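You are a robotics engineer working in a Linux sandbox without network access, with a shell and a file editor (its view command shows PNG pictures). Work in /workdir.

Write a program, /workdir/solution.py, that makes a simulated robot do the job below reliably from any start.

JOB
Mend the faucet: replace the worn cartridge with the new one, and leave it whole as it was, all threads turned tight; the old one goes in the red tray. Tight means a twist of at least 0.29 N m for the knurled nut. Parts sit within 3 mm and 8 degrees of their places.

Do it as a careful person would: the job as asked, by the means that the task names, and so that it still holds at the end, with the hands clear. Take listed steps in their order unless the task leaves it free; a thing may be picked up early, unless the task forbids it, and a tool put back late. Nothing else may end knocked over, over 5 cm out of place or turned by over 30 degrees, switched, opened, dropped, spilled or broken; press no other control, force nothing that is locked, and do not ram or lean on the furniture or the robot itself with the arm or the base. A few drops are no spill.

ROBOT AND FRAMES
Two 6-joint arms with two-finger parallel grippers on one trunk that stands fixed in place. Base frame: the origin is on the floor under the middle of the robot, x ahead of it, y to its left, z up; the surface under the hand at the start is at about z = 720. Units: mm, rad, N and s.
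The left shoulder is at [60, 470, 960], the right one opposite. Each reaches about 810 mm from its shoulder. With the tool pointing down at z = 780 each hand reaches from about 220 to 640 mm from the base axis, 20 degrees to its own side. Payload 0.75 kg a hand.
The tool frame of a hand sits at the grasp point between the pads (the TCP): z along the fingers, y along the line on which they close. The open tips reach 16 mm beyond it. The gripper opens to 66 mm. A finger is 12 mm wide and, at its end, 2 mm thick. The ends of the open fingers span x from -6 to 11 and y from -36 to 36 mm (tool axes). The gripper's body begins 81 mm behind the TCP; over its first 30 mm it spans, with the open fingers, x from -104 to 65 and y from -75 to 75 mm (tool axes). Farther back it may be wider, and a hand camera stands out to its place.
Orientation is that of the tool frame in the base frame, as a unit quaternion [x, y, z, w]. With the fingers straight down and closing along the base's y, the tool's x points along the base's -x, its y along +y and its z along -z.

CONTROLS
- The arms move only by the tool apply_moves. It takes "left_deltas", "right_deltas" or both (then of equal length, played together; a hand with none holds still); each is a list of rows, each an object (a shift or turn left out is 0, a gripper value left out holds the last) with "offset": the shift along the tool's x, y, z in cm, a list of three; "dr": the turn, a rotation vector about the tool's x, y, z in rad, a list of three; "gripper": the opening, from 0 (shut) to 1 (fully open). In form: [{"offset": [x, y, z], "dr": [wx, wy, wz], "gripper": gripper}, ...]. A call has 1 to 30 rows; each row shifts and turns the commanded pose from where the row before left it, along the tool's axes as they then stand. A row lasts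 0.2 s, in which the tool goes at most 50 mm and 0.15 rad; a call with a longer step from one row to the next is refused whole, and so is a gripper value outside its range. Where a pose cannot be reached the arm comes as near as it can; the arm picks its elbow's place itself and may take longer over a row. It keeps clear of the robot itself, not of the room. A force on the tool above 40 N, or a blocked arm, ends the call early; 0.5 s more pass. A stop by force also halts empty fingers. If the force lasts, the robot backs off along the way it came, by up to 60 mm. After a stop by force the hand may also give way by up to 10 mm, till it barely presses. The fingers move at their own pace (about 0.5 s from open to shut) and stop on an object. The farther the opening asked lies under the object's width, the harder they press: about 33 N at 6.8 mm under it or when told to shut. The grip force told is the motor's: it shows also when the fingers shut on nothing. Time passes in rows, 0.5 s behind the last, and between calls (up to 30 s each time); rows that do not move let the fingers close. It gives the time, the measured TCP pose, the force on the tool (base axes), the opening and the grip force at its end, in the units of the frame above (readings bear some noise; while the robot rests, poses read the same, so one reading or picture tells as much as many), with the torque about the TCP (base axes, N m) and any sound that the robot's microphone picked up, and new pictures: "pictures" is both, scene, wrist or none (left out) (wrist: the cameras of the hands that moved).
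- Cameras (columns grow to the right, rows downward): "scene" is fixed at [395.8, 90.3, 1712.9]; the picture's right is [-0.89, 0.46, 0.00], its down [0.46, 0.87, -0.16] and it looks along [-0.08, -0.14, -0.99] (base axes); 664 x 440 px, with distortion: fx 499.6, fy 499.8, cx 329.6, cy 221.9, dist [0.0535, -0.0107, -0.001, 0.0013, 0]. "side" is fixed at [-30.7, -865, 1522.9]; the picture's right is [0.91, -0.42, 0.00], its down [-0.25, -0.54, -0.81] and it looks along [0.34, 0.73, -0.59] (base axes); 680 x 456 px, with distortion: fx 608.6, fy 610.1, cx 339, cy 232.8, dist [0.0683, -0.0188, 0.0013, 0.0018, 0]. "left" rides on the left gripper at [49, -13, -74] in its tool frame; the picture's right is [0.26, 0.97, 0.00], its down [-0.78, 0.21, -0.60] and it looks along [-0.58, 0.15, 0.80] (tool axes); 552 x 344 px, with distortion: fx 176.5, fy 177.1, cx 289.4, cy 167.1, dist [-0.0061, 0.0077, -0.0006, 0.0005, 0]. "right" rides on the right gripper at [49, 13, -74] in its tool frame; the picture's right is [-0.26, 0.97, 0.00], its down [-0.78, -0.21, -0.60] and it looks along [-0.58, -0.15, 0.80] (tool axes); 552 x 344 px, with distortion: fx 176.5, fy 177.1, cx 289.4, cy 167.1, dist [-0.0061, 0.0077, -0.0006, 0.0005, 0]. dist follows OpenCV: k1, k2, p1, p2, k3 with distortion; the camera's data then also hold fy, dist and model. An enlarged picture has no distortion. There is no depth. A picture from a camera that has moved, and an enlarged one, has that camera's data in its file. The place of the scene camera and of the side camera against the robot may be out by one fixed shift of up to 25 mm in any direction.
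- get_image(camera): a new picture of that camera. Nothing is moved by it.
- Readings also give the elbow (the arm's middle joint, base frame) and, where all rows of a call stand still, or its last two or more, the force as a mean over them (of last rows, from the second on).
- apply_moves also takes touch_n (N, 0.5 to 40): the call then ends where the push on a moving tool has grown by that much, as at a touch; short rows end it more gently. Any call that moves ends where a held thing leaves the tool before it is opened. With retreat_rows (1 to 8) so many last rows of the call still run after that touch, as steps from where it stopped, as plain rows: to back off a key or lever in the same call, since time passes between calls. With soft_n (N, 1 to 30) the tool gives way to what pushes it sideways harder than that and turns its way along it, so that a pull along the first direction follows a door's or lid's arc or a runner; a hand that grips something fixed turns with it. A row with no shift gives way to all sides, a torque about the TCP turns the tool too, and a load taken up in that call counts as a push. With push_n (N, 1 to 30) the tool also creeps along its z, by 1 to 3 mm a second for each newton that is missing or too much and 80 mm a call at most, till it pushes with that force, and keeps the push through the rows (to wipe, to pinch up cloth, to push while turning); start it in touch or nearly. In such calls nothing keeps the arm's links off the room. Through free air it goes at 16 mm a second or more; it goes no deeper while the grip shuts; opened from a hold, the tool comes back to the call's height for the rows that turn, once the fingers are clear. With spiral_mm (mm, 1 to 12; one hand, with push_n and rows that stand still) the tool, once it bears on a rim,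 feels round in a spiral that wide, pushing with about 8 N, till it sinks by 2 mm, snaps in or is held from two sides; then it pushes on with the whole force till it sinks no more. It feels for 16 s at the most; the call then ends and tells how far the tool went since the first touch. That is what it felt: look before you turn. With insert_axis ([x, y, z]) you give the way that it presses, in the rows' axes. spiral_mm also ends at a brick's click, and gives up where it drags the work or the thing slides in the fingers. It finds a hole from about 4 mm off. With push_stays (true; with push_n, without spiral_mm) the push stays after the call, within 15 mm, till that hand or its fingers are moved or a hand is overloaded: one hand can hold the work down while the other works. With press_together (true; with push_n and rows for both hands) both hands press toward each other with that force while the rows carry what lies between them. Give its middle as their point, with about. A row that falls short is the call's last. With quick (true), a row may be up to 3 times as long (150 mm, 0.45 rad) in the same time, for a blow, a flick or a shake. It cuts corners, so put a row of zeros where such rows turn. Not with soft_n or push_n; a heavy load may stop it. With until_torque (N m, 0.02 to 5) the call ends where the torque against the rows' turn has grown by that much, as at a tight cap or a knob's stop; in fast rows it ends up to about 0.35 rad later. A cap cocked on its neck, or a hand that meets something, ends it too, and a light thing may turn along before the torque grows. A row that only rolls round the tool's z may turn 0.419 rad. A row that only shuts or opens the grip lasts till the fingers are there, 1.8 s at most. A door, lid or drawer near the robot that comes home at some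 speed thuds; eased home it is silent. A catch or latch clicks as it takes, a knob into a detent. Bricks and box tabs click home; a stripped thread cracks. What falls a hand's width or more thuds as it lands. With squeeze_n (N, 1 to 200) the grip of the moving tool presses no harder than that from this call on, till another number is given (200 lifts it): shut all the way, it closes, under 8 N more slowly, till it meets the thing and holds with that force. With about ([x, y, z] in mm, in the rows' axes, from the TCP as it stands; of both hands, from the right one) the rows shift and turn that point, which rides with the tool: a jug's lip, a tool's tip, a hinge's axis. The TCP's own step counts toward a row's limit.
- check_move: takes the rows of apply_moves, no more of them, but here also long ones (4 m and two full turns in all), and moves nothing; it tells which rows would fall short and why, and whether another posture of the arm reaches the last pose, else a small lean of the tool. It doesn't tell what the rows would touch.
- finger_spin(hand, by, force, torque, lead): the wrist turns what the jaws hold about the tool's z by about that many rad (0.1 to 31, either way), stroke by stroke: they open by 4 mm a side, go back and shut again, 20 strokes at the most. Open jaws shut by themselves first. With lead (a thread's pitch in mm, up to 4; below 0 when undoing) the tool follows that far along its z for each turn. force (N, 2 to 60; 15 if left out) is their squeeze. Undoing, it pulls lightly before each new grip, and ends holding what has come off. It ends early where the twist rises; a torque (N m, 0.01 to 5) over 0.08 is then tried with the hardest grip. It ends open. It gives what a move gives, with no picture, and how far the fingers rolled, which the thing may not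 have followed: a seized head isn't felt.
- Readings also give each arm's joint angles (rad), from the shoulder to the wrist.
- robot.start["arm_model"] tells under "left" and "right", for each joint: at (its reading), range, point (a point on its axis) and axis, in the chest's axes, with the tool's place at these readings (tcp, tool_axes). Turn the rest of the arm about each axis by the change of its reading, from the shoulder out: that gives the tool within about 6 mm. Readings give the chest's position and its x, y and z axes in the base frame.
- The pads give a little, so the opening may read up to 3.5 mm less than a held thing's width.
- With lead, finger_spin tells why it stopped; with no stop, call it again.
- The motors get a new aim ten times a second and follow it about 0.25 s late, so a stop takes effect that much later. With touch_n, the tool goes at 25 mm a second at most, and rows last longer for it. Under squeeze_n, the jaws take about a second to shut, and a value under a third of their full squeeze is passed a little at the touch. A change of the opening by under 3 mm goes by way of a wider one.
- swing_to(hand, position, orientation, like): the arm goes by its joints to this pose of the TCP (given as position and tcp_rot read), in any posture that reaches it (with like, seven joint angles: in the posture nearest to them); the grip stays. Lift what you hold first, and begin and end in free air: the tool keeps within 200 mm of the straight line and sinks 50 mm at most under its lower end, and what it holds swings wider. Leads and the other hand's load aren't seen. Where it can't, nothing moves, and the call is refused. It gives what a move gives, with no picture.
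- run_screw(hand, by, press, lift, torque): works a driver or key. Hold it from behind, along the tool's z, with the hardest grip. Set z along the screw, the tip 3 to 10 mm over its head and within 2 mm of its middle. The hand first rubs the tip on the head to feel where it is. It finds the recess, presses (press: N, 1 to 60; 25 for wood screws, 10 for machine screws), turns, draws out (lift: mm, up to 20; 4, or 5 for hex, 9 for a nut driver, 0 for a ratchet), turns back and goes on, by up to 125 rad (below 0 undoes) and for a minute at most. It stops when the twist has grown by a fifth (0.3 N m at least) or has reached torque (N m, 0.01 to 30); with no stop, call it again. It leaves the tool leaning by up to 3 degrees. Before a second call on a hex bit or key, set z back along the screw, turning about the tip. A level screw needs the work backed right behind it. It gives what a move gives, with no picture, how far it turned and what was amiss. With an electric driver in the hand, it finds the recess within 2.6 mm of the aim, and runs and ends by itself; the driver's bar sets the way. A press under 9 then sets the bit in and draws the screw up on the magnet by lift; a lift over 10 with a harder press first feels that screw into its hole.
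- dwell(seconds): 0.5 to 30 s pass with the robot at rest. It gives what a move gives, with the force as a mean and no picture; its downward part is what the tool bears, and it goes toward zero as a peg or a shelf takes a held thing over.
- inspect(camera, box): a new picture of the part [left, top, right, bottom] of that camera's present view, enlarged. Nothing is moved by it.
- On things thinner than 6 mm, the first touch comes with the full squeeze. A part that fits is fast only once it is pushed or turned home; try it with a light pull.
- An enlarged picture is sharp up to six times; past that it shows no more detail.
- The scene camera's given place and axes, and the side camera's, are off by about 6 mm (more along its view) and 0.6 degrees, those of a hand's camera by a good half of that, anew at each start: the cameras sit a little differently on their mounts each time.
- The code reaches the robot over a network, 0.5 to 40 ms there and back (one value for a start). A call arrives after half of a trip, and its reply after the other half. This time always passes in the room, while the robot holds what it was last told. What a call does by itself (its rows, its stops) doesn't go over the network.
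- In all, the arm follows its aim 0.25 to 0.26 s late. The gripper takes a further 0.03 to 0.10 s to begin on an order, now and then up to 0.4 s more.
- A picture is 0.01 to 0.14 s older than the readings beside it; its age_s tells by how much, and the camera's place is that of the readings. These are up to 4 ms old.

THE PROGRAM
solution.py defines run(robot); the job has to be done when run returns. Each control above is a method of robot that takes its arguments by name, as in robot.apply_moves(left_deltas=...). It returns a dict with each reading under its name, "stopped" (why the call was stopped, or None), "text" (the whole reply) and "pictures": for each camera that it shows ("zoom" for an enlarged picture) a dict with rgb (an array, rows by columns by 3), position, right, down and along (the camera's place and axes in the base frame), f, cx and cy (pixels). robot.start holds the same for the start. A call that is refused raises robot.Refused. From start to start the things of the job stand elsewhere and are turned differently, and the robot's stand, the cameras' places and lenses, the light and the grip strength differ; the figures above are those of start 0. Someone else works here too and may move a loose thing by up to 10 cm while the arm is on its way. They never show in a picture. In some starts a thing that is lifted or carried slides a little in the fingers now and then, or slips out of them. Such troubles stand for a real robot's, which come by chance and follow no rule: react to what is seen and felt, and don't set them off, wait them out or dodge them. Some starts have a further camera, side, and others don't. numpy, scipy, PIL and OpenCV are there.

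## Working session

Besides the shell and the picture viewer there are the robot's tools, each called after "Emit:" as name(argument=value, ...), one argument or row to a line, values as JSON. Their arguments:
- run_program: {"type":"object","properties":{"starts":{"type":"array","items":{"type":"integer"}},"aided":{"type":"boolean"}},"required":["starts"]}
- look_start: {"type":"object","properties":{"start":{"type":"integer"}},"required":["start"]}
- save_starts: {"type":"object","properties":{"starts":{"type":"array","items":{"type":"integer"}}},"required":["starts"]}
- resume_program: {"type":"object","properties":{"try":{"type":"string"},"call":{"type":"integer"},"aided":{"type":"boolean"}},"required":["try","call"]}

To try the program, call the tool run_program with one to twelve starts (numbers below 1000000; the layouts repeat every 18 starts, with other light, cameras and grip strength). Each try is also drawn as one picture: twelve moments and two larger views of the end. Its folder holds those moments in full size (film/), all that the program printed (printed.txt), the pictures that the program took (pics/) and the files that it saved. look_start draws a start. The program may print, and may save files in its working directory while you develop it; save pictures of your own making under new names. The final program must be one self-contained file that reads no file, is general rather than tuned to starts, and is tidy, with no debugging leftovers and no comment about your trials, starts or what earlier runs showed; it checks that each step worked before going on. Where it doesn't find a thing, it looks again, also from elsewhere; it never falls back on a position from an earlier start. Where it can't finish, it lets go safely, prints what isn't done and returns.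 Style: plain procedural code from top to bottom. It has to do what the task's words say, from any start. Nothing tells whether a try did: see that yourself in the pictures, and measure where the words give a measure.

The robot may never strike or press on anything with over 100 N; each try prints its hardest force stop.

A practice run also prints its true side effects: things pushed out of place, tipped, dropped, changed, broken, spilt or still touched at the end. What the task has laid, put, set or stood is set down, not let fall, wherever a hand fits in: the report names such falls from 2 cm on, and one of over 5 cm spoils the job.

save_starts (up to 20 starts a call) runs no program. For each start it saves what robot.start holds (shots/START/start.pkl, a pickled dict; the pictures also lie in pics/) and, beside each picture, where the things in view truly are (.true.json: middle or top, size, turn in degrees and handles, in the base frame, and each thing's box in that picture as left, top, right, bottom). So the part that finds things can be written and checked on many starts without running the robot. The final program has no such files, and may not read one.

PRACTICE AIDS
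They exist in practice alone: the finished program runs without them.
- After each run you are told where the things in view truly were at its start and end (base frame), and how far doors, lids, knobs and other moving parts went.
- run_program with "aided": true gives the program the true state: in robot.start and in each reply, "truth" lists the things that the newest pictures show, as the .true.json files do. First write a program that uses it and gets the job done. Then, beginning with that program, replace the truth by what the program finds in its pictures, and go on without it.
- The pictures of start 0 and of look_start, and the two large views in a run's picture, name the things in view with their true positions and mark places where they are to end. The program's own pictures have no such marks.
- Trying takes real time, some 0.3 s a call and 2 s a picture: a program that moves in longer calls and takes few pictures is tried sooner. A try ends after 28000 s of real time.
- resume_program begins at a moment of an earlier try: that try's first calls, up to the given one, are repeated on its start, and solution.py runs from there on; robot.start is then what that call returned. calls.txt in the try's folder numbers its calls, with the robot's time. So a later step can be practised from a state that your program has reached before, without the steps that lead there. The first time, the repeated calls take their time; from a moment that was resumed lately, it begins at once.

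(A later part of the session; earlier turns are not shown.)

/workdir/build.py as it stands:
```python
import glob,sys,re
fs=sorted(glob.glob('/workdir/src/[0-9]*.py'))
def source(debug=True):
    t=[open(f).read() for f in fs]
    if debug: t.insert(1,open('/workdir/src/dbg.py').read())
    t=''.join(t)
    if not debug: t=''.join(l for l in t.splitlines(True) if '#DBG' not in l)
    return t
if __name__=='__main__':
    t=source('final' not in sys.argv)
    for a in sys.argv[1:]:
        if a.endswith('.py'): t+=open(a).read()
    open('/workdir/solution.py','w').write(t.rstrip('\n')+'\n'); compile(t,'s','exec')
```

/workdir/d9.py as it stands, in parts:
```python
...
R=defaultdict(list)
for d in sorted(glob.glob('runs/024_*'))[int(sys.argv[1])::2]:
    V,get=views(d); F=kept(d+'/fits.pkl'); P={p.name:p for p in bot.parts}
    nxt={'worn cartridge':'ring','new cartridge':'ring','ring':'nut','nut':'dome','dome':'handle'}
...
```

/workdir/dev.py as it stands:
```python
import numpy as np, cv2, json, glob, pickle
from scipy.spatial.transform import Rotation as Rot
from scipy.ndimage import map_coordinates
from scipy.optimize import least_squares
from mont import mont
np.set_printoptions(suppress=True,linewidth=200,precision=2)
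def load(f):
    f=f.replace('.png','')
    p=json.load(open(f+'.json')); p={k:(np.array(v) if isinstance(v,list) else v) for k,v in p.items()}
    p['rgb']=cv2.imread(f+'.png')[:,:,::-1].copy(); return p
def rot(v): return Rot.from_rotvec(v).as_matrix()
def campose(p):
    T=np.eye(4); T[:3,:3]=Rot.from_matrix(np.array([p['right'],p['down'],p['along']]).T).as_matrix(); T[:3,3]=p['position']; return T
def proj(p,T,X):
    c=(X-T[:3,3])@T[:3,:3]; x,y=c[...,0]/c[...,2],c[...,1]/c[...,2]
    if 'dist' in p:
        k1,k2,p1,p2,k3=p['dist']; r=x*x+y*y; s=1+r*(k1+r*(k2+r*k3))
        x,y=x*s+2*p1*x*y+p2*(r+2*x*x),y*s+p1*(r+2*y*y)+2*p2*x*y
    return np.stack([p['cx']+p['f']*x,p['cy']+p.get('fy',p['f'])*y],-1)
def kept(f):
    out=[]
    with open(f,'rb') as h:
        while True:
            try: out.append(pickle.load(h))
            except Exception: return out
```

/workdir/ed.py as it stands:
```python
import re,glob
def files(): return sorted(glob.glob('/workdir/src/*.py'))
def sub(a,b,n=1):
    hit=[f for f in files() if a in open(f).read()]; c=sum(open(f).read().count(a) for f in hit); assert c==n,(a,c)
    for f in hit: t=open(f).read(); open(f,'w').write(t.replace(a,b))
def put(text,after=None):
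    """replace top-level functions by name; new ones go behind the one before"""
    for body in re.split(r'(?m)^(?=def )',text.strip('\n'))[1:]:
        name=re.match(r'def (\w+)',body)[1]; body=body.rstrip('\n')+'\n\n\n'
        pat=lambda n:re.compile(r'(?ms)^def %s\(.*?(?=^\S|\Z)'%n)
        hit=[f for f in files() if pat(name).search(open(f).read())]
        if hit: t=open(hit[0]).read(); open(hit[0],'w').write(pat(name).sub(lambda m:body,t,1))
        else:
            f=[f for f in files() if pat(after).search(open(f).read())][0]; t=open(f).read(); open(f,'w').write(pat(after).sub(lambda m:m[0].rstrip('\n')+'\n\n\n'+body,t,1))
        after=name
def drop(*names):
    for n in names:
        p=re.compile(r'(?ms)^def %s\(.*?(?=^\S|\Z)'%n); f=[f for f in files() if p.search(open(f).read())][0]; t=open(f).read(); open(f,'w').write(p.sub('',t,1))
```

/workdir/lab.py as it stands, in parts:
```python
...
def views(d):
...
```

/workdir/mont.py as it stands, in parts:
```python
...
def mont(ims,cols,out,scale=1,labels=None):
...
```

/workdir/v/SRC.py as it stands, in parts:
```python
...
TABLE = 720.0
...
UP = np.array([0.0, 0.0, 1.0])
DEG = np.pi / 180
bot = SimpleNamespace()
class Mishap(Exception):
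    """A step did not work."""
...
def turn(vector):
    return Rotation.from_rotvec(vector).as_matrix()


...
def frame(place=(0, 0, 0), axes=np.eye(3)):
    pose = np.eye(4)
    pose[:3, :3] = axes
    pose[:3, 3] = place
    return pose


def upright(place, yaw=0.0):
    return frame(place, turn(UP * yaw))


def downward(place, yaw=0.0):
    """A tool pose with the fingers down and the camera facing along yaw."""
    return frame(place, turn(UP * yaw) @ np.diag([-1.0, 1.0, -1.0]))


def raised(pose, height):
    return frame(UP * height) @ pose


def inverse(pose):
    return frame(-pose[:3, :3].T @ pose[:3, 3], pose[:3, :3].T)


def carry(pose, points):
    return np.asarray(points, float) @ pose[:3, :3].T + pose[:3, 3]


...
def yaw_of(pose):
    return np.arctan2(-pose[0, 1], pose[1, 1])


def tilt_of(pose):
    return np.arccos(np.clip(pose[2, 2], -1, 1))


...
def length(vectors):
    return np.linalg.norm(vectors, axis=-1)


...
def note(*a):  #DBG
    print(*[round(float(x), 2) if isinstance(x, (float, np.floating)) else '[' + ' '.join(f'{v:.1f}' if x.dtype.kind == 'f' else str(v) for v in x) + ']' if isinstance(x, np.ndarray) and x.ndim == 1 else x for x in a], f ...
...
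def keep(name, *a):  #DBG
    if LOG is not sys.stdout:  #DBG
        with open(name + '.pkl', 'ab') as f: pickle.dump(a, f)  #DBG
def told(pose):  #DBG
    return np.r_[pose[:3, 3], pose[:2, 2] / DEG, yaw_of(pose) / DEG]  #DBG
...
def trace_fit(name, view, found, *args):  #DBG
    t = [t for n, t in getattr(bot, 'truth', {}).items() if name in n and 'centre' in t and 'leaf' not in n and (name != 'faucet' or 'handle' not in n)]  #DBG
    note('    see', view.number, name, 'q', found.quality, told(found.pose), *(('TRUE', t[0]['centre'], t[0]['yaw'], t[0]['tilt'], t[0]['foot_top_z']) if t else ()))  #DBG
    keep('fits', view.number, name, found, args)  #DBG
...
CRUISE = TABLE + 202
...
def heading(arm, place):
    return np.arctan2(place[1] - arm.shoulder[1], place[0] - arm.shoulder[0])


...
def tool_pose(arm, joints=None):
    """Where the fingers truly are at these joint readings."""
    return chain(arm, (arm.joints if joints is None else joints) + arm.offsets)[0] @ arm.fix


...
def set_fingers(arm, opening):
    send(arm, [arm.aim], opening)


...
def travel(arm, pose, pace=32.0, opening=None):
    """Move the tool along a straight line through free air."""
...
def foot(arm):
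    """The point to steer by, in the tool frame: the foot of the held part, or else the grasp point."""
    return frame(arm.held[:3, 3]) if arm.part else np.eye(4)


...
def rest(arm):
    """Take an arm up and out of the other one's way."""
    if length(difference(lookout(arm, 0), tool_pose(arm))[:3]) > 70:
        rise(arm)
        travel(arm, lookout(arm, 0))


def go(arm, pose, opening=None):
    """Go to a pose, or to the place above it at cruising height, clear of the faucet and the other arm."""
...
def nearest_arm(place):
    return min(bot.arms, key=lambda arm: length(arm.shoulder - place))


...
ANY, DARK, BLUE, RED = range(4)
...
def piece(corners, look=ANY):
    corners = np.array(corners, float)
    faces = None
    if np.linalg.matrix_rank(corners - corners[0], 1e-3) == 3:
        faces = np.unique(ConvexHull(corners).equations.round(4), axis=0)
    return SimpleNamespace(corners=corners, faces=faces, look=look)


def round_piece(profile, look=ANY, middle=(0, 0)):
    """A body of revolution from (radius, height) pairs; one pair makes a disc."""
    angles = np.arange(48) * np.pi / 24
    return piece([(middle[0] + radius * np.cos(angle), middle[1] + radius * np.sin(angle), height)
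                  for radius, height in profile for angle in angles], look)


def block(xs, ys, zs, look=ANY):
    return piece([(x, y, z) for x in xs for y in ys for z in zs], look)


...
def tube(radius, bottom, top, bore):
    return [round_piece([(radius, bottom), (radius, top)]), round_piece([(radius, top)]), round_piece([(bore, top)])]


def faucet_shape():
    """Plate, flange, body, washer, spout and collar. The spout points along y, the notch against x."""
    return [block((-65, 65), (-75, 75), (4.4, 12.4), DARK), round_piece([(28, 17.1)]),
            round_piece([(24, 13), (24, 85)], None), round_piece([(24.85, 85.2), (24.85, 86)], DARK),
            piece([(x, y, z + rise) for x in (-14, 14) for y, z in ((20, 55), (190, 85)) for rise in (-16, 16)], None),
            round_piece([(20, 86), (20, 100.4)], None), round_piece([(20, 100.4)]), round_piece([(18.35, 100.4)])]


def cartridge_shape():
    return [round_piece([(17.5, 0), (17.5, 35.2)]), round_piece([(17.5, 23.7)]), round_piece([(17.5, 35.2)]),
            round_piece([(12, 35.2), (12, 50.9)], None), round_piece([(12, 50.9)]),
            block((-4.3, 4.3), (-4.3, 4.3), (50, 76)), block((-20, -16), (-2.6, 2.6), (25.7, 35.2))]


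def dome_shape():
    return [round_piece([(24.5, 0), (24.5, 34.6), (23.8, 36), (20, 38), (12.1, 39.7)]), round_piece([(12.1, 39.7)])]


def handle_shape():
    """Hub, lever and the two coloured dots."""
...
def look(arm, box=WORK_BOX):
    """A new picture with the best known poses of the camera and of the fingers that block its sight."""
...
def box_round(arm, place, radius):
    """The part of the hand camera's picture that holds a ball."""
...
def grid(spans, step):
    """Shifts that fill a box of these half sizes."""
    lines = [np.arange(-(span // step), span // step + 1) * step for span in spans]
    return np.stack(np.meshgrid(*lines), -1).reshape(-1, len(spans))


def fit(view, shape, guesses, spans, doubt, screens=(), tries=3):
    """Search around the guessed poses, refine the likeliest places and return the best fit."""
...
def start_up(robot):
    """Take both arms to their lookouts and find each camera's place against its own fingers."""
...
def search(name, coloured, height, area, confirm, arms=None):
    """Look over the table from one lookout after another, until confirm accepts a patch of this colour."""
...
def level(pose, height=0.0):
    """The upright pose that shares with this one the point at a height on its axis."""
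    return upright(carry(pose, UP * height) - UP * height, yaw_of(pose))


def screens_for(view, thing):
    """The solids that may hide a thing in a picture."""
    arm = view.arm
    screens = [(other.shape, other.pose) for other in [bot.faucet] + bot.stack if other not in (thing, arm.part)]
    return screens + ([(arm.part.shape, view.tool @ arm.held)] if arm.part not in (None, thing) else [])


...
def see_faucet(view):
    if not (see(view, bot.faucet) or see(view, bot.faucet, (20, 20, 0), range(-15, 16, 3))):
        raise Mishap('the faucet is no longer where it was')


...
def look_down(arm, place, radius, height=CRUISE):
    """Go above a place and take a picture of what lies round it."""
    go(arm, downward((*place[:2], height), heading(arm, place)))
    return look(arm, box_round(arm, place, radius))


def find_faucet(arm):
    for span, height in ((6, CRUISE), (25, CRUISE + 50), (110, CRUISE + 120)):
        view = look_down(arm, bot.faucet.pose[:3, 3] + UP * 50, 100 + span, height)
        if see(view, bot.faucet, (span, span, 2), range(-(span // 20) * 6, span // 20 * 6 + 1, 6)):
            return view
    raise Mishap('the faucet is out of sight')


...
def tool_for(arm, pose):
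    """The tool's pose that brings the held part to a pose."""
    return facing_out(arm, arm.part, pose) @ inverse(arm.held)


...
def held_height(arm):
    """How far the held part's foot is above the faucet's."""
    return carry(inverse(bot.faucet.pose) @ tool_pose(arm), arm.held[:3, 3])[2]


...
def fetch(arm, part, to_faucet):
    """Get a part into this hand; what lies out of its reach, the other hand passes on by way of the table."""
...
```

```bash
cd /workdir && cat > e2.py <<'EOF'
from ed import *
put('''
def make_part(name, shape, width, grip, top, seat, rim, clarity, facings=(0,), droop=0.0):
    """grip, top: heights of the grasp point and of the gripped face's end above the part's foot.
    seat, rim: heights of its foot on the faucet when home and when it first meets its counterpart.
    clarity: the quality of a fit that tells it from the parts beneath it.
    facings: the yaws, in degrees, at which the fingers can hold it, the best first; a round part has one."""
    return SimpleNamespace(name=name, shape=shape, width=width, grip=grip, top=top, rim=rim, clarity=clarity,
                           facings=facings, seat=frame(UP * seat, turn([-droop, 0, 0])), pose=None)


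def make_things():
    square = (0, 90, -90, 180)
    bot.faucet = SimpleNamespace(name='faucet', shape=faucet_shape(), pose=None)
    bot.handle = make_part('handle', handle_shape(), 42.5, 22, 22, 125.5, 142, 0.53, (90, -90), 3 * DEG)
    bot.dome = make_part('dome', dome_shape(), 48.5, 29, 35, 86, 118, 0.72)
    bot.nut = make_part('nut', tube(22.5, 0.5, 27.8, 13.45), 44.5, 23, 28, 89.8, 100.4, 0.62)
    bot.ring = make_part('ring', tube(17.43, 0, 12.07, 12.94), 34, 19, 12, 102, 117, 0.77)
    bot.worn = make_part('worn cartridge', cartridge_shape(), 8.3, 73, 76, 66, 100.4, 0.53, square)
    bot.new = make_part('new cartridge', cartridge_shape(), 8.3, 73, 76, 66, 100.4, 0.53, square)
    bot.stack = [bot.worn, bot.ring, bot.nut, bot.dome, bot.handle]
    bot.parts = bot.stack + [bot.new]


def see_seated(view, part):
    """Renew the pose of the topmost part; tell whether the picture shows it on the faucet's axis."""
    known = inverse(bot.faucet.pose) @ part.pose
    tilt = 0.05 if part is bot.handle else 0.005
    for low, high in ((known[2, 3], known[2, 3]), (part.seat[2, 3], part.rim)):
        guess = bot.faucet.pose @ upright(UP * (low + high) / 2, yaw_of(known))
        found = fit(view, part.shape, [guess], (1.1, 1.1, (high - low) / 2 + 3), [0.3, 0.3, 5, tilt, tilt, 0.3],
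                    screens_for(view, part))
        trace_fit(part.name, view, found, [guess], None, screens_for(view, part))  #DBG
        if found.quality > part.clarity:
            part.pose = found.pose
            return True
    return False


def see_on_faucet(view, part):
    """Measure the topmost part; return its pose on the faucet."""
    see_faucet(view)
    if not see_seated(view, part):
        raise Mishap(f'the {part.name} does not sit on the faucet')
    note('   ON', part.name, told(inverse(bot.faucet.pose) @ part.pose))  #DBG
    return inverse(bot.faucet.pose) @ part.pose
''')
EOF
python3 - <<'EOF'
import re
t=open('/workdir/e2.py').read()
a,b=t.split("def see_seated")
t=a+"''')\nput('''\ndef see_seated"+b.replace("''')","''','see_faucet')")
open('/workdir/e2.py','w').write(t)
EOF
python3 e2.py; cat > x_drop.py <<'EOF'


def true_of(part):
    T={}
    for cam in ('scene','left','right'):
        for t in bot.robot.get_image(camera=cam).get('truth') or []: T[t['name']]=t
    t=[t for n,t in T.items() if part.name in n and 'centre' in t]
    return t[0] if t else None


def run(robot):
    keep('start', robot.start)
    start_up(robot)
    search('faucet', plate_coloured, 12, 130 * 150, study_faucet)
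    arm = nearest_arm(bot.faucet.pose[:3, 3])
    rng=np.random.default_rng(int(abs(arm.offsets[0])*1e9))
    for part in (bot.handle, bot.dome, bot.nut, bot.ring, bot.worn):
        try:
            fetch(arm, part, False)
            mode=rng.integers(3)
            if mode==0: travel(arm, frame(np.r_[rng.uniform(-25,25,2),0])@tool_pose(arm))
            else:
                go(arm, tool_for(arm, upright((rng.uniform(300,450), arm.side*rng.uniform(250,480), TABLE))))
                if mode==2: travel(arm, raised(tool_pose(arm), rng.uniform(55,110)-held_height(arm)))
            at=(tool_pose(arm)@arm.held)[:3,3]
            arm.part=None; set_fingers(arm, 66); robot.dwell(seconds=5); rest(arm)
            t=true_of(part); print(part.name[:6], mode, at.round(), t and (t['centre'],t['tilt']))
            note('DROP',part.name,t)
            if not t or t['centre'][2]<700: continue
            c=np.array(t['centre']); a=nearest_arm(c)
            for place,radius,h in ((c+np.r_[rng.uniform(-70,70,2),0],140,CRUISE+80),(c,70,CRUISE)):
                v=look_down(a,place,radius,h); keep('drops',part.name,t,v.number,bot.faucet.pose)
            go(a, downward((*c[:2], CRUISE), heading(a, c)+2)); v=look(a,box_round(a,c,70)); keep('drops',part.name,t,v.number,bot.faucet.pose)
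        except Exception as e:
            note(traceback.format_exc()); print(e); return
EOF
python3 build.py x_drop.py
```

```text
(no output)
```

Emit:
run_program(
  starts=[40,41,42,43,45,46,48,52],
  aided=true,
)

```text
start 40: the program ran to its end; ended at 212 s after 147 calls; force stops 0; side effects: mx dome is still touched; picture: runs/025_start40/film.png
truly, at the start (base frame, mm): new cartridge middle [386.0, -237.0, 758.0], turned -1.0 degrees; faucet handle middle [445.0, -52.0, 862.0], turned -90.0 degrees; dome cover middle [445.0, -86.0, 826.0], turned -90.0 degrees; scrap top [315.0, 272.0, 724.0], turned -86.0 degrees; spare faucet middle [445.0, -30.0, 770.0], turned -90.0 degrees; red tray middle [315.0, 272.0, 728.0], turned -86.0 degrees; faucet leaflet middle [651.0, 72.0, 853.0], turned -90.0 degrees; white tray middle [537.0, -347.0, 728.0], turned -113.0 degrees
truly, at the end (base frame, mm): new cartridge middle [386.0, -237.0, 758.0], turned -1.0 degrees; faucet handle middle [306.0, -318.0, 737.0], turned -73.0 degrees; knurled nut middle [445.0, -86.0, 824.0], turned -90.0 degrees; dome cover middle [447.0, -101.0, 849.0], turned -95.0 degrees; worn cartridge middle [444.0, -86.0, 824.0], turned -90.0 degrees; scrap top [315.0, 272.0, 724.0], turned -86.0 degrees; spare faucet middle [445.0, -30.0, 770.0], turned -90.0 degrees; faucet leaflet middle [651.0, 72.0, 853.0], turned -90.0 degrees; white tray middle [537.0, -347.0, 728.0], turned -113.0 degrees; red tray middle [315.0, 272.0, 728.0], turned -86.0 degrees; side rail middle [440.0, 561.0, 742.0], turned 0.0 degrees
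truly, parts that move: green welcome box left inner wall turns from 90 (shut) to 0 (open) degrees: 0 at the start, 0 to 0 on the way, 0 at the end
handle 2 [ 320. -326.  829.] ([306.0, -318.0, 737.0], 0)
dome 0 [446. -95. 889.] ([446.0, -101.0, 849.0], 36)
the nut does not sit on the faucet

start 41: the program ran to its end; ended at 423 s after 305 calls; force stops 0; side effects: mx dome on the floor; mx worn was dropped, not set down; picture: runs/025_start41/film.png
truly, at the start (base frame, mm): new cartridge middle [450.0, -216.0, 758.0], turned 179.0 degrees; faucet handle middle [445.0, -52.0, 862.0], turned -90.0 degrees; dome cover middle [445.0, -86.0, 826.0], turned -90.0 degrees; scrap top [399.0, 251.0, 724.0], turned -80.0 degrees; spare faucet middle [445.0, -30.0, 770.0], turned -90.0 degrees; red tray middle [399.0, 251.0, 728.0], turned -80.0 degrees; faucet leaflet middle [645.0, 21.0, 853.0], turned -85.0 degrees; white tray middle [515.0, -357.0, 728.0], turned -56.0 degrees
truly, at the end (base frame, mm): new cartridge middle [476.0, -290.0, 738.0], turned 135.0 degrees; pressure ring middle [530.0, -62.0, 726.0], turned -170.0 degrees; faucet handle middle [339.0, -379.0, 733.0], turned 78.0 degrees; knurled nut middle [430.0, -285.0, 734.0], turned -4.0 degrees; dome cover middle [324.0, 13.0, 19.0], turned 125.0 degrees; worn cartridge middle [396.0, -366.0, 738.0], turned -177.0 degrees; scrap top [399.0, 251.0, 724.0], turned -80.0 degrees; white tray middle [517.0, -360.0, 728.0], turned -57.0 degrees; spare faucet middle [445.0, -30.0, 770.0], turned -90.0 degrees; red tray middle [399.0, 251.0, 728.0], turned -80.0 degrees; side rail middle [440.0, 561.0, 742.0], turned 0.0 degrees
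truly, parts that move: green welcome box left inner wall turns from 90 (shut) to 0 (open) degrees: 0 at the start, 0 to 0 on the way, 0 at the end; green welcome box left wall top turns from 90 (shut) to 0 (open) degrees: 0 at the start, 0 to 0 on the way, 0 at the end
handle 1 [ 360. -282.  905.] ([341.0, -379.0, 733.0], 176)
dome 0 [ 433. -102.  888.] ([324.0, 13.0, 19.0], 180)
nut 0 [ 442. -105.  897.] ([430.0, -285.0, 734.0], 180)
ring 0 [452. -75. 899.] ([530.0, -62.0, 726.0], 180)
worn c 1 [ 413. -294.  854.] ([396.0, -366.0, 738.0], 90)

start 42: the program ran to its end; ended at 477 s after 351 calls; force stops 0; side effects: none; picture: runs/025_start42/film.png
truly, at the start (base frame, mm): new cartridge middle [447.0, -296.0, 758.0], turned -102.0 degrees; faucet handle middle [445.0, -52.0, 862.0], turned -90.0 degrees; dome cover middle [445.0, -86.0, 826.0], turned -90.0 degrees; scrap top [405.0, 250.0, 724.0], turned -95.0 degrees; white tray middle [313.0, -246.0, 728.0], turned -92.0 degrees; spare faucet middle [445.0, -30.0, 770.0], turned -90.0 degrees; red tray middle [405.0, 250.0, 728.0], turned -95.0 degrees; faucet leaflet middle [648.0, 87.0, 853.0], turned -94.0 degrees
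truly, at the end (base frame, mm): new cartridge middle [460.0, -305.0, 758.0], turned -108.0 degrees; pressure ring middle [352.0, -355.0, 726.0], turned 102.0 degrees; faucet handle middle [356.0, -562.0, 733.0], turned 88.0 degrees; knurled nut middle [426.0, -257.0, 734.0], turned 89.0 degrees; dome cover middle [424.0, -437.0, 739.0], turned -132.0 degrees; worn cartridge middle [419.0, -330.0, 758.0], turned -62.0 degrees; scrap top [405.0, 250.0, 724.0], turned -95.0 degrees; white tray middle [313.0, -246.0, 728.0], turned -92.0 degrees; spare faucet middle [445.0, -31.0, 770.0], turned -91.0 degrees; tea packet middle [430.0, -640.0, 731.0], turned -82.0 degrees; red tray middle [405.0, 250.0, 728.0], turned -95.0 degrees; chocolate packet middle [540.0, -660.0, 728.0], turned -95.0 degrees; side rail middle [440.0, 561.0, 742.0], turned 0.0 degrees
truly, parts that move: green welcome box left inner wall turns from 90 (shut) to 0 (open) degrees: 0 at the start, 0 to 0 on the way, 0 at the end; green welcome box left wall top turns from 90 (shut) to 0 (open) degrees: 0 at the start, 0 to 0 on the way, 0 at the end; green welcome box left outer wall turns from 90 (shut) to 0 (open) degrees: -0 at the start, -0 to -0 on the way, -0 at the end; green welcome box left back ear turns from 90 (shut) to 0 (open) degrees: 0 at the start, 0 to 0 on the way, 0 at the end; green welcome box left front ear turns from 90 (shut) to 0 (open) degrees: -0 at the start, -0 to -0 on the way, -0 at the end; green welcome box left lid wing turns from 90 (shut) to 0 (open) degrees: 0 at the start, 0 to 0 on the way, 0 at the end
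handle 2 [ 352. -448.  823.] ([356.0, -562.0, 733.0], 176)
dome 1 [ 415. -433.  903.] ([424.0, -437.0, 739.0], 0)
nut 2 [ 426. -285.  782.] ([426.0, -257.0, 734.0], 180)
ring 2 [ 343. -309.  798.] ([352.0, -355.0, 726.0], 180)
worn c 2 [ 406. -320.  784.] ([419.0, -330.0, 758.0], 0)

start 43: the program ran to its end; ended at 455 s after 329 calls; force stops 0; side effects: none; picture: runs/025_start43/film.png
truly, at the start (base frame, mm): new cartridge middle [276.0, -201.0, 758.0], turned -55.0 degrees; faucet handle middle [395.0, -2.0, 862.0], turned -90.0 degrees; dome cover middle [395.0, -36.0, 826.0], turned -90.0 degrees; scrap top [346.0, 300.0, 724.0], turned -97.0 degrees; spare faucet middle [395.0, 20.0, 770.0], turned -90.0 degrees; white tray middle [485.0, -327.0, 728.0], turned -56.0 degrees; red tray middle [346.0, 300.0, 728.0], turned -97.0 degrees
truly, at the end (base frame, mm): new cartridge middle [276.0, -201.0, 758.0], turned -55.0 degrees; pressure ring middle [325.0, -385.0, 726.0], turned -124.0 degrees; faucet handle middle [372.0, -196.0, 733.0], turned 65.0 degrees; knurled nut middle [321.0, -434.0, 734.0], turned -75.0 degrees; dome cover middle [341.0, -236.0, 745.0], turned -162.0 degrees; worn cartridge middle [384.0, -45.0, 858.0], turned -87.0 degrees; scrap top [346.0, 300.0, 724.0], turned -97.0 degrees; spare faucet middle [395.0, 20.0, 770.0], turned -90.0 degrees; faucet leaflet middle [705.0, 42.0, 853.0], turned -94.0 degrees; white tray middle [485.0, -327.0, 728.0], turned -56.0 degrees; red tray middle [346.0, 300.0, 728.0], turned -97.0 degrees
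truly, parts that move: green welcome box left inner wall turns from 90 (shut) to 0 (open) degrees: 0 at the start, 0 to 0 on the way, 0 at the end; green welcome box left wall top turns from 90 (shut) to 0 (open) degrees: 0 at the start, 0 to 0 on the way, 0 at the end; green welcome box left outer wall turns from 90 (shut) to 0 (open) degrees: -0 at the start, -0 to -0 on the way, -0 at the end; green welcome box left back ear turns from 90 (shut) to 0 (open) degrees: 0 at the start, 0 to 0 on the way, 0 at the end; green welcome box left front ear turns from 90 (shut) to 0 (open) degrees: -0 at the start, -0 to -0 on the way, -0 at the end
handle 0 [388. -55. 893.] ([372.0, -196.0, 733.0], 176)
dome 1 [ 401. -296.  896.] ([341.0, -236.0, 745.0], 161)
nut 2 [ 318. -432.  827.] ([321.0, -434.0, 734.0], 0)
ring 2 [ 396. -344.  818.] ([325.0, -385.0, 726.0], 0)
worn c 0 [380. -36. 845.] ([384.0, -45.0, 858.0], 0)

start 45: the program ran to its end; ended at 458 s after 330 calls; force stops 0; side effects: mx worn was dropped, not set down; picture: runs/025_start45/film.png
truly, at the start (base frame, mm): new cartridge middle [479.0, -188.0, 758.0], turned -73.0 degrees; faucet handle middle [395.0, -2.0, 862.0], turned -90.0 degrees; dome cover middle [395.0, -36.0, 826.0], turned -90.0 degrees; scrap top [408.0, 347.0, 724.0], turned -91.0 degrees; spare faucet middle [395.0, 20.0, 770.0], turned -90.0 degrees; white tray middle [337.0, -271.0, 728.0], turned -60.0 degrees; red tray middle [408.0, 347.0, 728.0], turned -91.0 degrees; faucet leaflet middle [647.0, -93.0, 853.0], turned -90.0 degrees
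truly, at the end (base frame, mm): new cartridge middle [479.0, -188.0, 758.0], turned -73.0 degrees; pressure ring middle [298.0, 42.0, 726.0], turned -13.0 degrees; faucet handle middle [247.0, 25.0, 737.0], turned -88.0 degrees; knurled nut middle [439.0, -386.0, 734.0], turned -67.0 degrees; dome cover middle [617.0, -331.0, 739.0], turned -119.0 degrees; worn cartridge middle [421.0, -474.0, 738.0], turned -130.0 degrees; scrap top [408.0, 347.0, 724.0], turned -91.0 degrees; tea packet middle [380.0, -590.0, 731.0], turned -82.0 degrees; chocolate packet middle [490.0, -610.0, 728.0], turned -95.0 degrees; white tray middle [337.0, -271.0, 728.0], turned -60.0 degrees; green welcome box left inner wall middle [276.0, -687.0, 721.0], turned to 0.0 degrees (shut 90.0, open 0.0); green welcome box left wall top middle [276.0, -719.0, 721.0], turned to 0.0 degrees (shut 90.0, open 0.0); green welcome box left back ear middle [361.0, -760.0, 721.0], turned to 0.0 degrees (shut 90.0, open 0.0); green welcome box left lid wing middle [448.0, -771.0, 721.0], turned to 0.0 degrees (shut 90.0, open 0.0); red tray middle [408.0, 347.0, 728.0], turned -91.0 degrees; green welcome box left outer wall middle [276.0, -752.0, 721.0], turned to -0.0 degrees (shut 90.0, open 0.0)
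truly, parts that move: green welcome box left inner wall turns from 90 (shut) to 0 (open) degrees: 0 at the start, 0 to 0 on the way, 0 at the end; green welcome box left wall top turns from 90 (shut) to 0 (open) degrees: 0 at the start, 0 to 0 on the way, 0 at the end; green welcome box left back ear turns from 90 (shut) to 0 (open) degrees: 0 at the start, 0 to 0 on the way, 0 at the end; green welcome box left outer wall turns from 90 (shut) to 0 (open) degrees: -0 at the start, -0 to -0 on the way, -0 at the end; green welcome box left lid wing turns from 90 (shut) to 0 (open) degrees: 0 at the start, 0 to 0 on the way, 0 at the end
handle 0 [377. -18. 892.] ([247.0, 25.0, 737.0], 0)
dome 2 [ 426. -290.  820.] ([617.0, -331.0, 739.0], 0)
nut 2 [ 435. -392.  784.] ([439.0, -386.0, 734.0], 0)
ring 0 [393. -19. 898.] ([298.0, 42.0, 726.0], 0)
worn c 2 [ 375. -441.  781.] ([421.0, -474.0, 738.0], 90)

start 46: the program ran to its end; ended at 410 s after 296 calls; force stops 0; side effects: mx worn is still touched; mx ring is still touched; picture: runs/025_start46/film.png
truly, at the start (base frame, mm): new cartridge middle [461.0, -184.0, 758.0], turned -14.0 degrees; faucet handle middle [395.0, -2.0, 862.0], turned -90.0 degrees; dome cover middle [395.0, -36.0, 826.0], turned -90.0 degrees; scrap top [329.0, 324.0, 724.0], turned -124.0 degrees; spare faucet middle [395.0, 20.0, 770.0], turned -90.0 degrees; red tray middle [329.0, 324.0, 728.0], turned -124.0 degrees; faucet leaflet middle [651.0, 103.0, 853.0], turned -94.0 degrees
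truly, at the end (base frame, mm): new cartridge middle [461.0, -184.0, 758.0], turned -14.0 degrees; pressure ring middle [397.0, -33.0, 838.0], turned -75.0 degrees; faucet handle middle [508.0, 133.0, 733.0], turned -70.0 degrees; knurled nut middle [371.0, -469.0, 734.0], turned -84.0 degrees; dome cover middle [350.0, -402.0, 739.0], turned -126.0 degrees; worn cartridge middle [394.0, -36.0, 824.0], turned -90.0 degrees; scrap top [329.0, 324.0, 724.0], turned -124.0 degrees; spare faucet middle [395.0, 20.0, 770.0], turned -90.0 degrees; faucet leaflet middle [653.0, 103.0, 853.0], turned -94.0 degrees; white tray middle [502.0, -320.0, 728.0], turned -69.0 degrees; red tray middle [329.0, 324.0, 728.0], turned -124.0 degrees
truly, parts that move: green welcome box left inner wall turns from 90 (shut) to 0 (open) degrees: 0 at the start, 0 to 0 on the way, 0 at the end; green welcome box left wall top turns from 90 (shut) to 0 (open) degrees: 0 at the start, 0 to 0 on the way, 0 at the end; green welcome box left outer wall turns from 90 (shut) to 0 (open) degrees: -0 at the start, -0 to -0 on the way, -0 at the end; green welcome box left back ear turns from 90 (shut) to 0 (open) degrees: 0 at the start, 0 to 0 on the way, 0 at the end; green welcome box left lid wing turns from 90 (shut) to 0 (open) degrees: 0 at the start, 0 to 0 on the way, 0 at the end; green welcome box left front ear turns from 90 (shut) to 0 (open) degrees: -0 at the start, -0 to -0 on the way, -0 at the end
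handle 0 [408. -21. 897.] ([508.0, 133.0, 733.0], 176)
dome 2 [ 358. -394.  798.] ([350.0, -402.0, 739.0], 0)
nut 1 [ 381. -462.  906.] ([371.0, -469.0, 734.0], 0)
ring 0 [398. -33. 897.] ([397.0, -34.0, 838.0], 24)
the fingers missed the worn cartridge

start 48: the program ran to its end; ended at 381 s after 268 calls; force stops 0; side effects: none; picture: runs/025_start48/film.png
truly, at the start (base frame, mm): new cartridge middle [293.0, -103.0, 758.0], turned 161.0 degrees; faucet handle middle [445.0, 98.0, 862.0], turned -90.0 degrees; dome cover middle [445.0, 64.0, 826.0], turned -90.0 degrees; scrap top [486.0, 369.0, 724.0], turned -86.0 degrees; spare faucet middle [445.0, 120.0, 770.0], turned -90.0 degrees; white tray middle [472.0, -179.0, 728.0], turned -87.0 degrees; red tray middle [486.0, 369.0, 728.0], turned -86.0 degrees
truly, at the end (base frame, mm): new cartridge middle [293.0, -103.0, 758.0], turned 161.0 degrees; pressure ring middle [563.0, -14.0, 726.0], turned 158.0 degrees; faucet handle middle [220.0, 129.0, 733.0], turned 32.0 degrees; knurled nut middle [496.0, 486.0, 734.0], turned -171.0 degrees; dome cover middle [190.0, 417.0, 739.0], turned -162.0 degrees; worn cartridge middle [444.0, 64.0, 824.0], turned -91.0 degrees; scrap top [486.0, 369.0, 724.0], turned -86.0 degrees; red tray middle [486.0, 369.0, 728.0], turned -86.0 degrees; tea packet middle [430.0, -490.0, 731.0], turned -82.0 degrees; white tray middle [472.0, -179.0, 728.0], turned -87.0 degrees; spare faucet middle [445.0, 119.0, 770.0], turned -90.0 degrees; green welcome box left inner wall middle [326.0, -587.0, 721.0], turned to 0.0 degrees (shut 90.0, open 0.0); chocolate packet middle [540.0, -510.0, 728.0], turned -95.0 degrees
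truly, parts that move: green welcome box left inner wall turns from 90 (shut) to 0 (open) degrees: 0 at the start, 0 to 0 on the way, 0 at the end
handle 0 [422.  79. 901.] ([220.0, 129.0, 733.0], 176)
dome 1 [424. 252. 898.] ([190.0, 417.0, 739.0], 180)
nut 1 [368. 476. 909.] ([496.0, 486.0, 734.0], 180)
ring 0 [468.  65. 899.] ([563.0, -14.0, 726.0], 180)
the right arm does not reach that far

start 52: the program ran to its end; ended at 193 s after 134 calls; force stops 0; side effects: mx handle on the floor; mx dome is still touched; picture: runs/025_start52/film.png
truly, at the start (base frame, mm): new cartridge middle [450.0, -254.0, 762.0], turned -77.0 degrees; faucet handle middle [445.0, 48.0, 862.0], turned -90.0 degrees; dome cover middle [445.0, 14.0, 826.0], turned -90.0 degrees; scrap top [311.0, 305.0, 724.0], turned -96.0 degrees; spare faucet middle [445.0, 70.0, 770.0], turned -90.0 degrees; red tray middle [311.0, 305.0, 728.0], turned -96.0 degrees; white tray middle [451.0, -254.0, 728.0], turned -77.0 degrees; faucet leaflet middle [666.0, -18.0, 853.0], turned -93.0 degrees
truly, at the end (base frame, mm): new cartridge middle [450.0, -254.0, 762.0], turned -77.0 degrees; faucet handle middle [217.0, 358.0, 13.0], turned -124.0 degrees; knurled nut middle [445.0, 14.0, 824.0], turned -90.0 degrees; dome cover middle [461.0, 13.0, 849.0], turned -91.0 degrees; worn cartridge middle [444.0, 14.0, 824.0], turned -90.0 degrees; scrap top [311.0, 305.0, 724.0], turned -96.0 degrees; spare faucet middle [445.0, 70.0, 770.0], turned -90.0 degrees; faucet leaflet middle [666.0, -18.0, 853.0], turned -93.0 degrees; white tray middle [451.0, -254.0, 728.0], turned -77.0 degrees; red tray middle [311.0, 305.0, 728.0], turned -96.0 degrees; tea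 packet middle [430.0, -540.0, 731.0], turned -82.0 degrees
handle 0 [424.   5. 902.] ([217.0, 358.0, 13.0], 176)
dome 0 [459.   9. 888.] ([461.0, 13.0, 850.0], 39)
the nut does not sit on the faucet
```

```bash
cd /workdir && cat > f1.py <<'EOF'
from lab import *
ims=[];L=[]
for d in sorted(glob.glob('runs/025_*')):
    V,get=views(d); D=kept(d+'/drops.pkl')
    for name,t,n,fp in D[1::3]:
        if t['tilt']>5 and name!='ring' or t['centre'][2]>780:
            v=get(n); im=v.image[:,:,::-1].astype(np.uint8); h,w=im.shape[:2]; ims.append(cv2.resize(im[:,(w-h)//2-40:(w+h)//2+40],(316,280))); L.append(f'{d[-2:]}:{n} {name[:6]} {t["tilt"]}')
print(im.shape,v.focal); mont(ims,5,'v/a.png',1,L)
EOF
python3 f1.py; python3 - <<'EOF'
import pickle
s=pickle.load(open('/workdir/shots/0/start.pkl','rb')); print(s['arm_model']['right']['range'], s['arm_model']['left']['range'])
EOF
```

```text
(347, 552, 3) 308.3
[[-3.05433, 3.05433], [-1.81514, 1.22173], [0.0, 0.0], [0.03491, 3.10669], [-3.05433, 3.05433], [-1.8326, 2.19911], [-3.05433, 3.05433]] [[-3.05433, 3.05433], [-1.81514, 1.22173], [0.0, 0.0], [0.03491, 3.10669], [-3.05433, 3.05433], [-1.8326, 2.19911], [-3.05433, 3.05433]]
```

View /workdir/v/a.png

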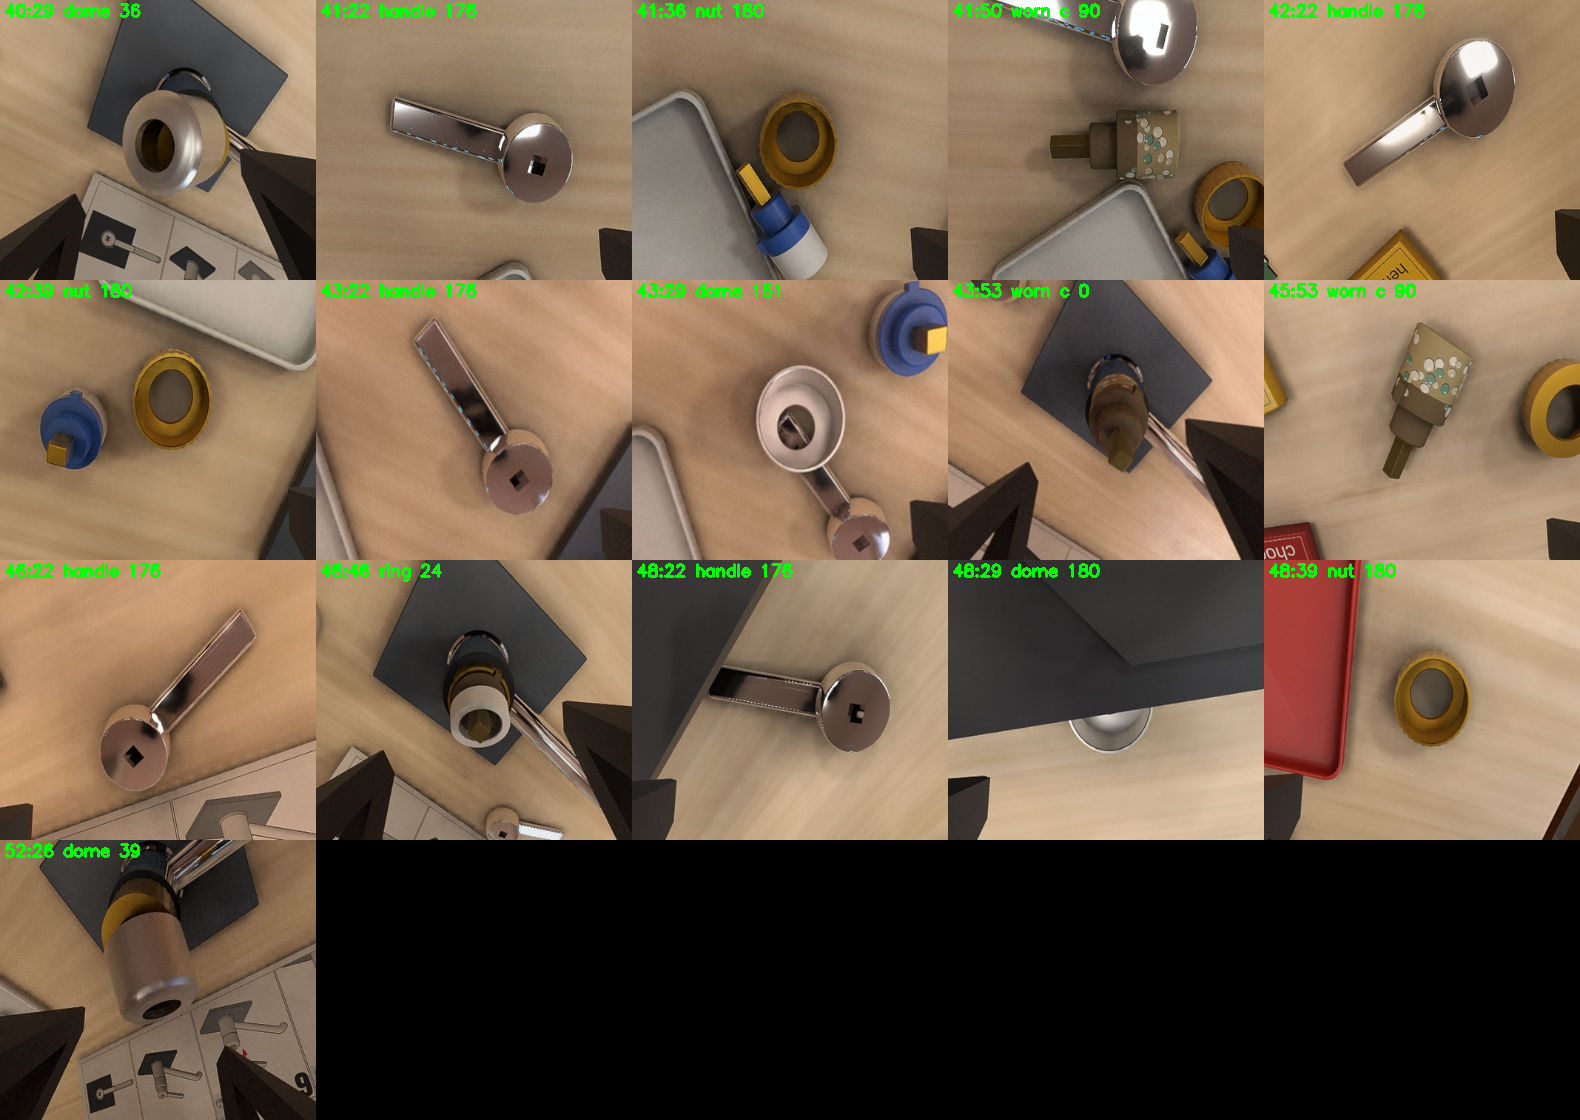

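```bash
cd /workdir && cat > e3.py <<'EOF'
from ed import *
put('''
def tube(radius, bottom, top, bore, mouth):
    return [round_piece([(radius, bottom), (radius, top)]), round_piece([(radius, top)]), round_piece([(bore, top)]),
            round_piece([(mouth, bottom)])]


def dome_shape():
    return [round_piece([(24.5, 0), (24.5, 34.6), (23.8, 36), (20, 38), (12.1, 39.7)]), round_piece([(12.1, 39.7)]),
            round_piece([(23, 0)])]


def handle_shape():
    """Hub, lever, the two coloured dots, and the hub's underside with its socket."""
    dot = round_piece([(1, 28.8)]).corners * [3.77, 6.13, 1]
    return [round_piece([(21.3, 0), (21.3, 21.9), (20.25, 24.9), (19.3, 26.4)]),
            piece([(side * half, y, z + rise) for side in (-1, 1) for rise in (-0.8, 0.8)
                   for half, y, z in ((8.5, 17, 22.3), (8.05, 83.4, 34.7))]),
            piece(dot + [3.86, -3.5, 0], RED), piece(dot + [-3.86, -3.5, 0], BLUE),
            round_piece([(20.6, 0)]), block((-4.7, 4.7), (-4.7, 4.7), [0])]
''')
sub("tube(22.5, 0.5, 27.8, 13.45)","tube(22.5, 0.5, 27.8, 13.45, 20.3)")
sub("tube(17.43, 0, 12.07, 12.94)","tube(17.43, 0, 12.07, 12.94, 12.94)")
sub('''facings=facings, seat=frame(UP * seat, turn([-droop, 0, 0])), pose=None)''','''facings=facings, seat=frame(UP * seat, turn([-droop, 0, 0])), pose=None,
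                           middle=UP * shape[0].corners[:, 2].max() / 2)''')
put('''
def rests(part, place, tilt):
    """The poses in which a part, tipped by so many degrees, rests on the table with its middle over a place."""
    yaws = range(0, 360, 6 if part is bot.handle else 12)
    if tilt % 180 == 0 and part is not bot.handle:
        yaws = range(0, 90, 15) if len(part.facings) > 1 else [0]
    tipped = frame(axes=turn([0, tilt * DEG, 0]) @ (part.seat[:3, :3] if tilt else np.eye(3))) @ frame(-part.middle)
    height = TABLE - carry(tipped, part.shape[0].corners)[:, 2].min()
    return [upright((*place[:2], height), yaw * DEG) @ tipped for yaw in yaws]
''','find_faucet')
EOF
python3 e3.py; cat > f2.py <<'EOF'
from lab import *
import sys
for d in sorted(glob.glob('runs/025_*'))[int(sys.argv[1])::2]:
    V,get=views(d); D=kept(d+'/drops.pkl'); P={p.name:p for p in bot.parts}
    for k in range(0,len(D)-2,3):
        name,t,n,fp=D[k]; p=P[name]; c=np.array(t['centre'])
        if c[2]>780: continue
        s=f'{d[-2:]}:{n} {name[:6]:6} {t["tilt"]:3}'
        tilts={'handle':(0,180,90,-90),'ring':(0,90),'worn cartridge':(0,90)}.get(name,(0,180,90)); t0=time.time()
        for j in range(3):
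            v=get(D[k+j][2]); place=v.tool[:3,3] if j==0 else place
            R=[fit(v,p.shape,rests(p,place,tl),(90,90,0) if j==0 else (8,8,6),[50,50,5,.05,.05,.3] if tl or p is bot.handle else [50,50,5,.005,.005,.3]) for tl in tilts]
            b=int(np.argmax([r.quality for r in R])); place=carry(R[b].pose,p.middle); mid=carry(R[b].pose,{'handle':(0,33,17),'worn cartridge':(0,0,38)}.get(name,p.middle))
            s+=f' | {tilts[b]:3} '+' '.join(f'{r.quality*100:.0f}' for r in R)+f' e{length((mid-c)[:2]):.0f},{(mid-c)[2]:.0f}'
        print(s,round(time.time()-t0))
EOF
python3 f2.py 0 > v/o0 & python3 f2.py 1 > v/o1; wait; cat v/o0 v/o1 | sort -k2,2 -k3,3n
```

```text
42:28 dome     0 |   0 88 68 51 e11,4 |   0 77 68 49 e11,5 |   0 88 72 59 e10,4 2
45:28 dome     0 |   0 80 31 47 e7,4 |   0 84 55 48 e8,6 |   0 93 66 51 e8,6 2
46:28 dome     0 |   0 67 55 63 e11,2 |   0 77 62 46 e11,6 |   0 90 74 47 e11,5 2
43:28 dome   161 | 180 68 68 57 e6,-7 | 180 64 89 52 e6,4 | 180 42 54 50 e6,-6 2
48:28 dome   180 |  90 27 33 50 e118,23 |   0 0 0 0 e126,-4 |  90 10 9 13 e123,19 1
40:21 handle   0 |   0 78 72 55 65 e7,1 |   0 77 65 45 56 e7,-3 |   0 86 71 57 43 e6,7 14
45:21 handle   0 |   0 82 68 60 44 e2,-0 |   0 77 64 49 61 e5,-5 |   0 76 62 48 50 e3,-3 15
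41:21 handle 176 | 180 68 83 65 43 e5,-4 | 180 66 82 52 46 e4,-2 | 180 61 79 46 47 e5,-3 15
42:21 handle 176 | 180 47 54 42 44 e113,-4 | -90 48 53 60 65 e111,4 | -90 36 44 82 88 e67,14 13
43:21 handle 176 | 180 40 72 45 52 e5,-7 | 180 61 76 59 45 e6,-2 | 180 58 76 46 51 e6,-2 14
46:21 handle 176 | 180 61 81 56 52 e7,-2 | 180 63 76 47 56 e9,0 | 180 59 77 51 51 e10,0 12
48:21 handle 176 | 180 67 79 40 31 e4,-5 | 180 62 75 46 44 e5,-4 | 180 59 76 50 56 e5,-4 11
43:38 nut      0 |   0 84 49 67 e4,4 |   0 89 46 41 e4,4 |   0 91 54 40 e5,5 3
45:38 nut      0 |   0 91 51 30 e6,4 |   0 91 54 34 e6,4 |   0 93 53 37 e6,5 2
46:38 nut      0 |   0 86 67 60 e12,6 |   0 92 48 40 e12,5 |   0 93 52 43 e12,5 2
41:35 nut    180 |  90 67 67 77 e31,-3 |  90 42 39 54 e23,6 |  90 37 39 53 e30,3 2
42:38 nut    180 | 180 77 82 65 e13,-1 | 180 68 81 48 e13,1 | 180 67 79 53 e13,2 3
48:38 nut    180 |   0 75 74 45 e5,-3 | 180 63 81 46 e5,2 | 180 62 78 47 e7,-1 2
43:45 ring     0 |   0 88 75 e5,2 |   0 78 44 e5,3 |   0 83 41 e5,2 2
45:45 ring     0 |   0 84 60 e5,0 |   0 79 41 e4,2 |   0 79 59 e4,1 1
41:42 ring   180 |   0 85 71 e5,1 |   0 86 48 e5,1 |   0 87 51 e4,1 1
42:45 ring   180 |   0 90 56 e12,1 |   0 83 37 e11,1 |   0 85 44 e12,1 2
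41:49 worn c  90 |  90 61 78 e5,-1 |  90 48 80 e4,-4 |  90 46 70 e5,-3 3
42:52 worn c   0 |   0 86 52 e80,-20 |  90 0 32 e66,-20 |   0 60 34 e80,-22 2
45:52 worn c  90 |  90 42 79 e7,3 |  90 40 72 e5,-2 |  90 42 55 e4,-0 2
```

```bash
cd /workdir && cat > f3.py <<'EOF'
from lab import *
import sys
def cocked(v,p,fp,scr):
    G=[fp@frame(UP*(p.rim+3)+p.middle,turn(t*DEG))@frame(-p.middle) for t in grid((38,38,0),12.5) if length(t)<45]
    return fit(v,p.shape,G,(18,18,14),[20,20,20,.2,.2,.02],scr,8)
if sys.argv[1]=='0':
  for d in sorted(glob.glob('runs/025_*')):
    V,get=views(d); D=kept(d+'/drops.pkl'); P={p.name:p for p in bot.parts}
    for k,(name,t,n,fp) in enumerate(D):
        if t['centre'][2]<780 or k%3==0: continue
        v=get(n); p=P[name]; f=fit(v,bot.faucet.shape,[level(fp)],(6,6,2),[50,50,5,.005,.005,.3]); fp=f.pose
        scr=[(bot.faucet.shape,fp)]+[(o.shape,fp@o.seat) for o in bot.stack[:[o.name for o in bot.stack].index(name)]]
        t0=time.time(); r=cocked(v,p,fp,scr); print(d[-2:],n,name,t['tilt'],t['centre'],'fq',round(f.quality,2),'q',round(r.quality,2),round(tilt_of(r.pose)/DEG),carry(inverse(fp)@r.pose,p.middle),round(time.time()-t0))
else:
  nxt={'worn cartridge':'ring','ring':'nut','nut':'dome','dome':'handle'}
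  for d in sorted(glob.glob('runs/024_*'))[:6]:
    V,get=views(d); F=kept(d+'/fits.pkl'); P={p.name:p for p in bot.parts}
    for a,b in zip(F,F[1:]):
        if a[0]==b[0] and a[1]=='faucet' and b[1] in nxt and V[a[0]][5][-1]=='look_down':
            p=P[nxt[b[1]]]; r=cocked(get(a[0]),p,a[2].pose,b[3][2]+[(P[b[1]].shape,b[2].pose)]); print('absent',p.name,round(r.quality,2),end=' | ')
    print()
EOF
python3 f3.py 0 > v/o0 & python3 f3.py 1 > v/o1; wait; cat v/o0 v/o1
```

```text
40 29 dome 36 [446.0, -101.0, 849.0] fq 0.57 q 0.91 36 [  0.53 -14.88 130.35] 5
40 30 dome 36 [446.0, -101.0, 849.0] fq 0.59 q 0.93 36 [  1.02 -15.22 129.95] 5
43 53 worn cartridge 0 [384.0, -45.0, 858.0] fq 0.71 q 0.77 0 [ -9.52  -8.33 117.37] 3
43 54 worn cartridge 0 [384.0, -45.0, 858.0] fq 0.78 q 0.79 0 [-10.41  -8.34 116.84] 3
46 46 ring 24 [397.0, -34.0, 838.0] fq 0.82 q 0.9 24 [  2.14   2.16 118.54] 7
46 47 ring 24 [397.0, -34.0, 838.0] fq 0.8 q 0.89 24 [  1.8    2.13 118.77] 7
52 26 dome 39 [461.0, 13.0, 850.0] fq 0.54 q 0.76 37 [ 16.7   -0.73 130.61] 5
52 27 dome 39 [461.0, 13.0, 850.0] fq 0.55 q 0.84 38 [ 15.78  -0.38 131.06] 7
absent handle 0.47 | absent dome 0.53 | absent nut 0.6 | absent ring 0.67 | 
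absent handle 0.46 | absent dome 0.49 | absent nut 0.64 | absent ring 0.72 | 
absent handle 0.49 | absent dome 0.49 | absent nut 0.6 | absent ring 0.72 | 
absent handle 0.44 | absent dome 0.47 | absent nut 0.54 | absent ring 0.74 | 
absent handle 0.4 | absent dome 0.52 | absent nut 0.64 | absent ring 0.76 | 
absent handle 0.52 | absent dome 0.55 | absent nut 0.58 | absent ring 0.73 | 
```

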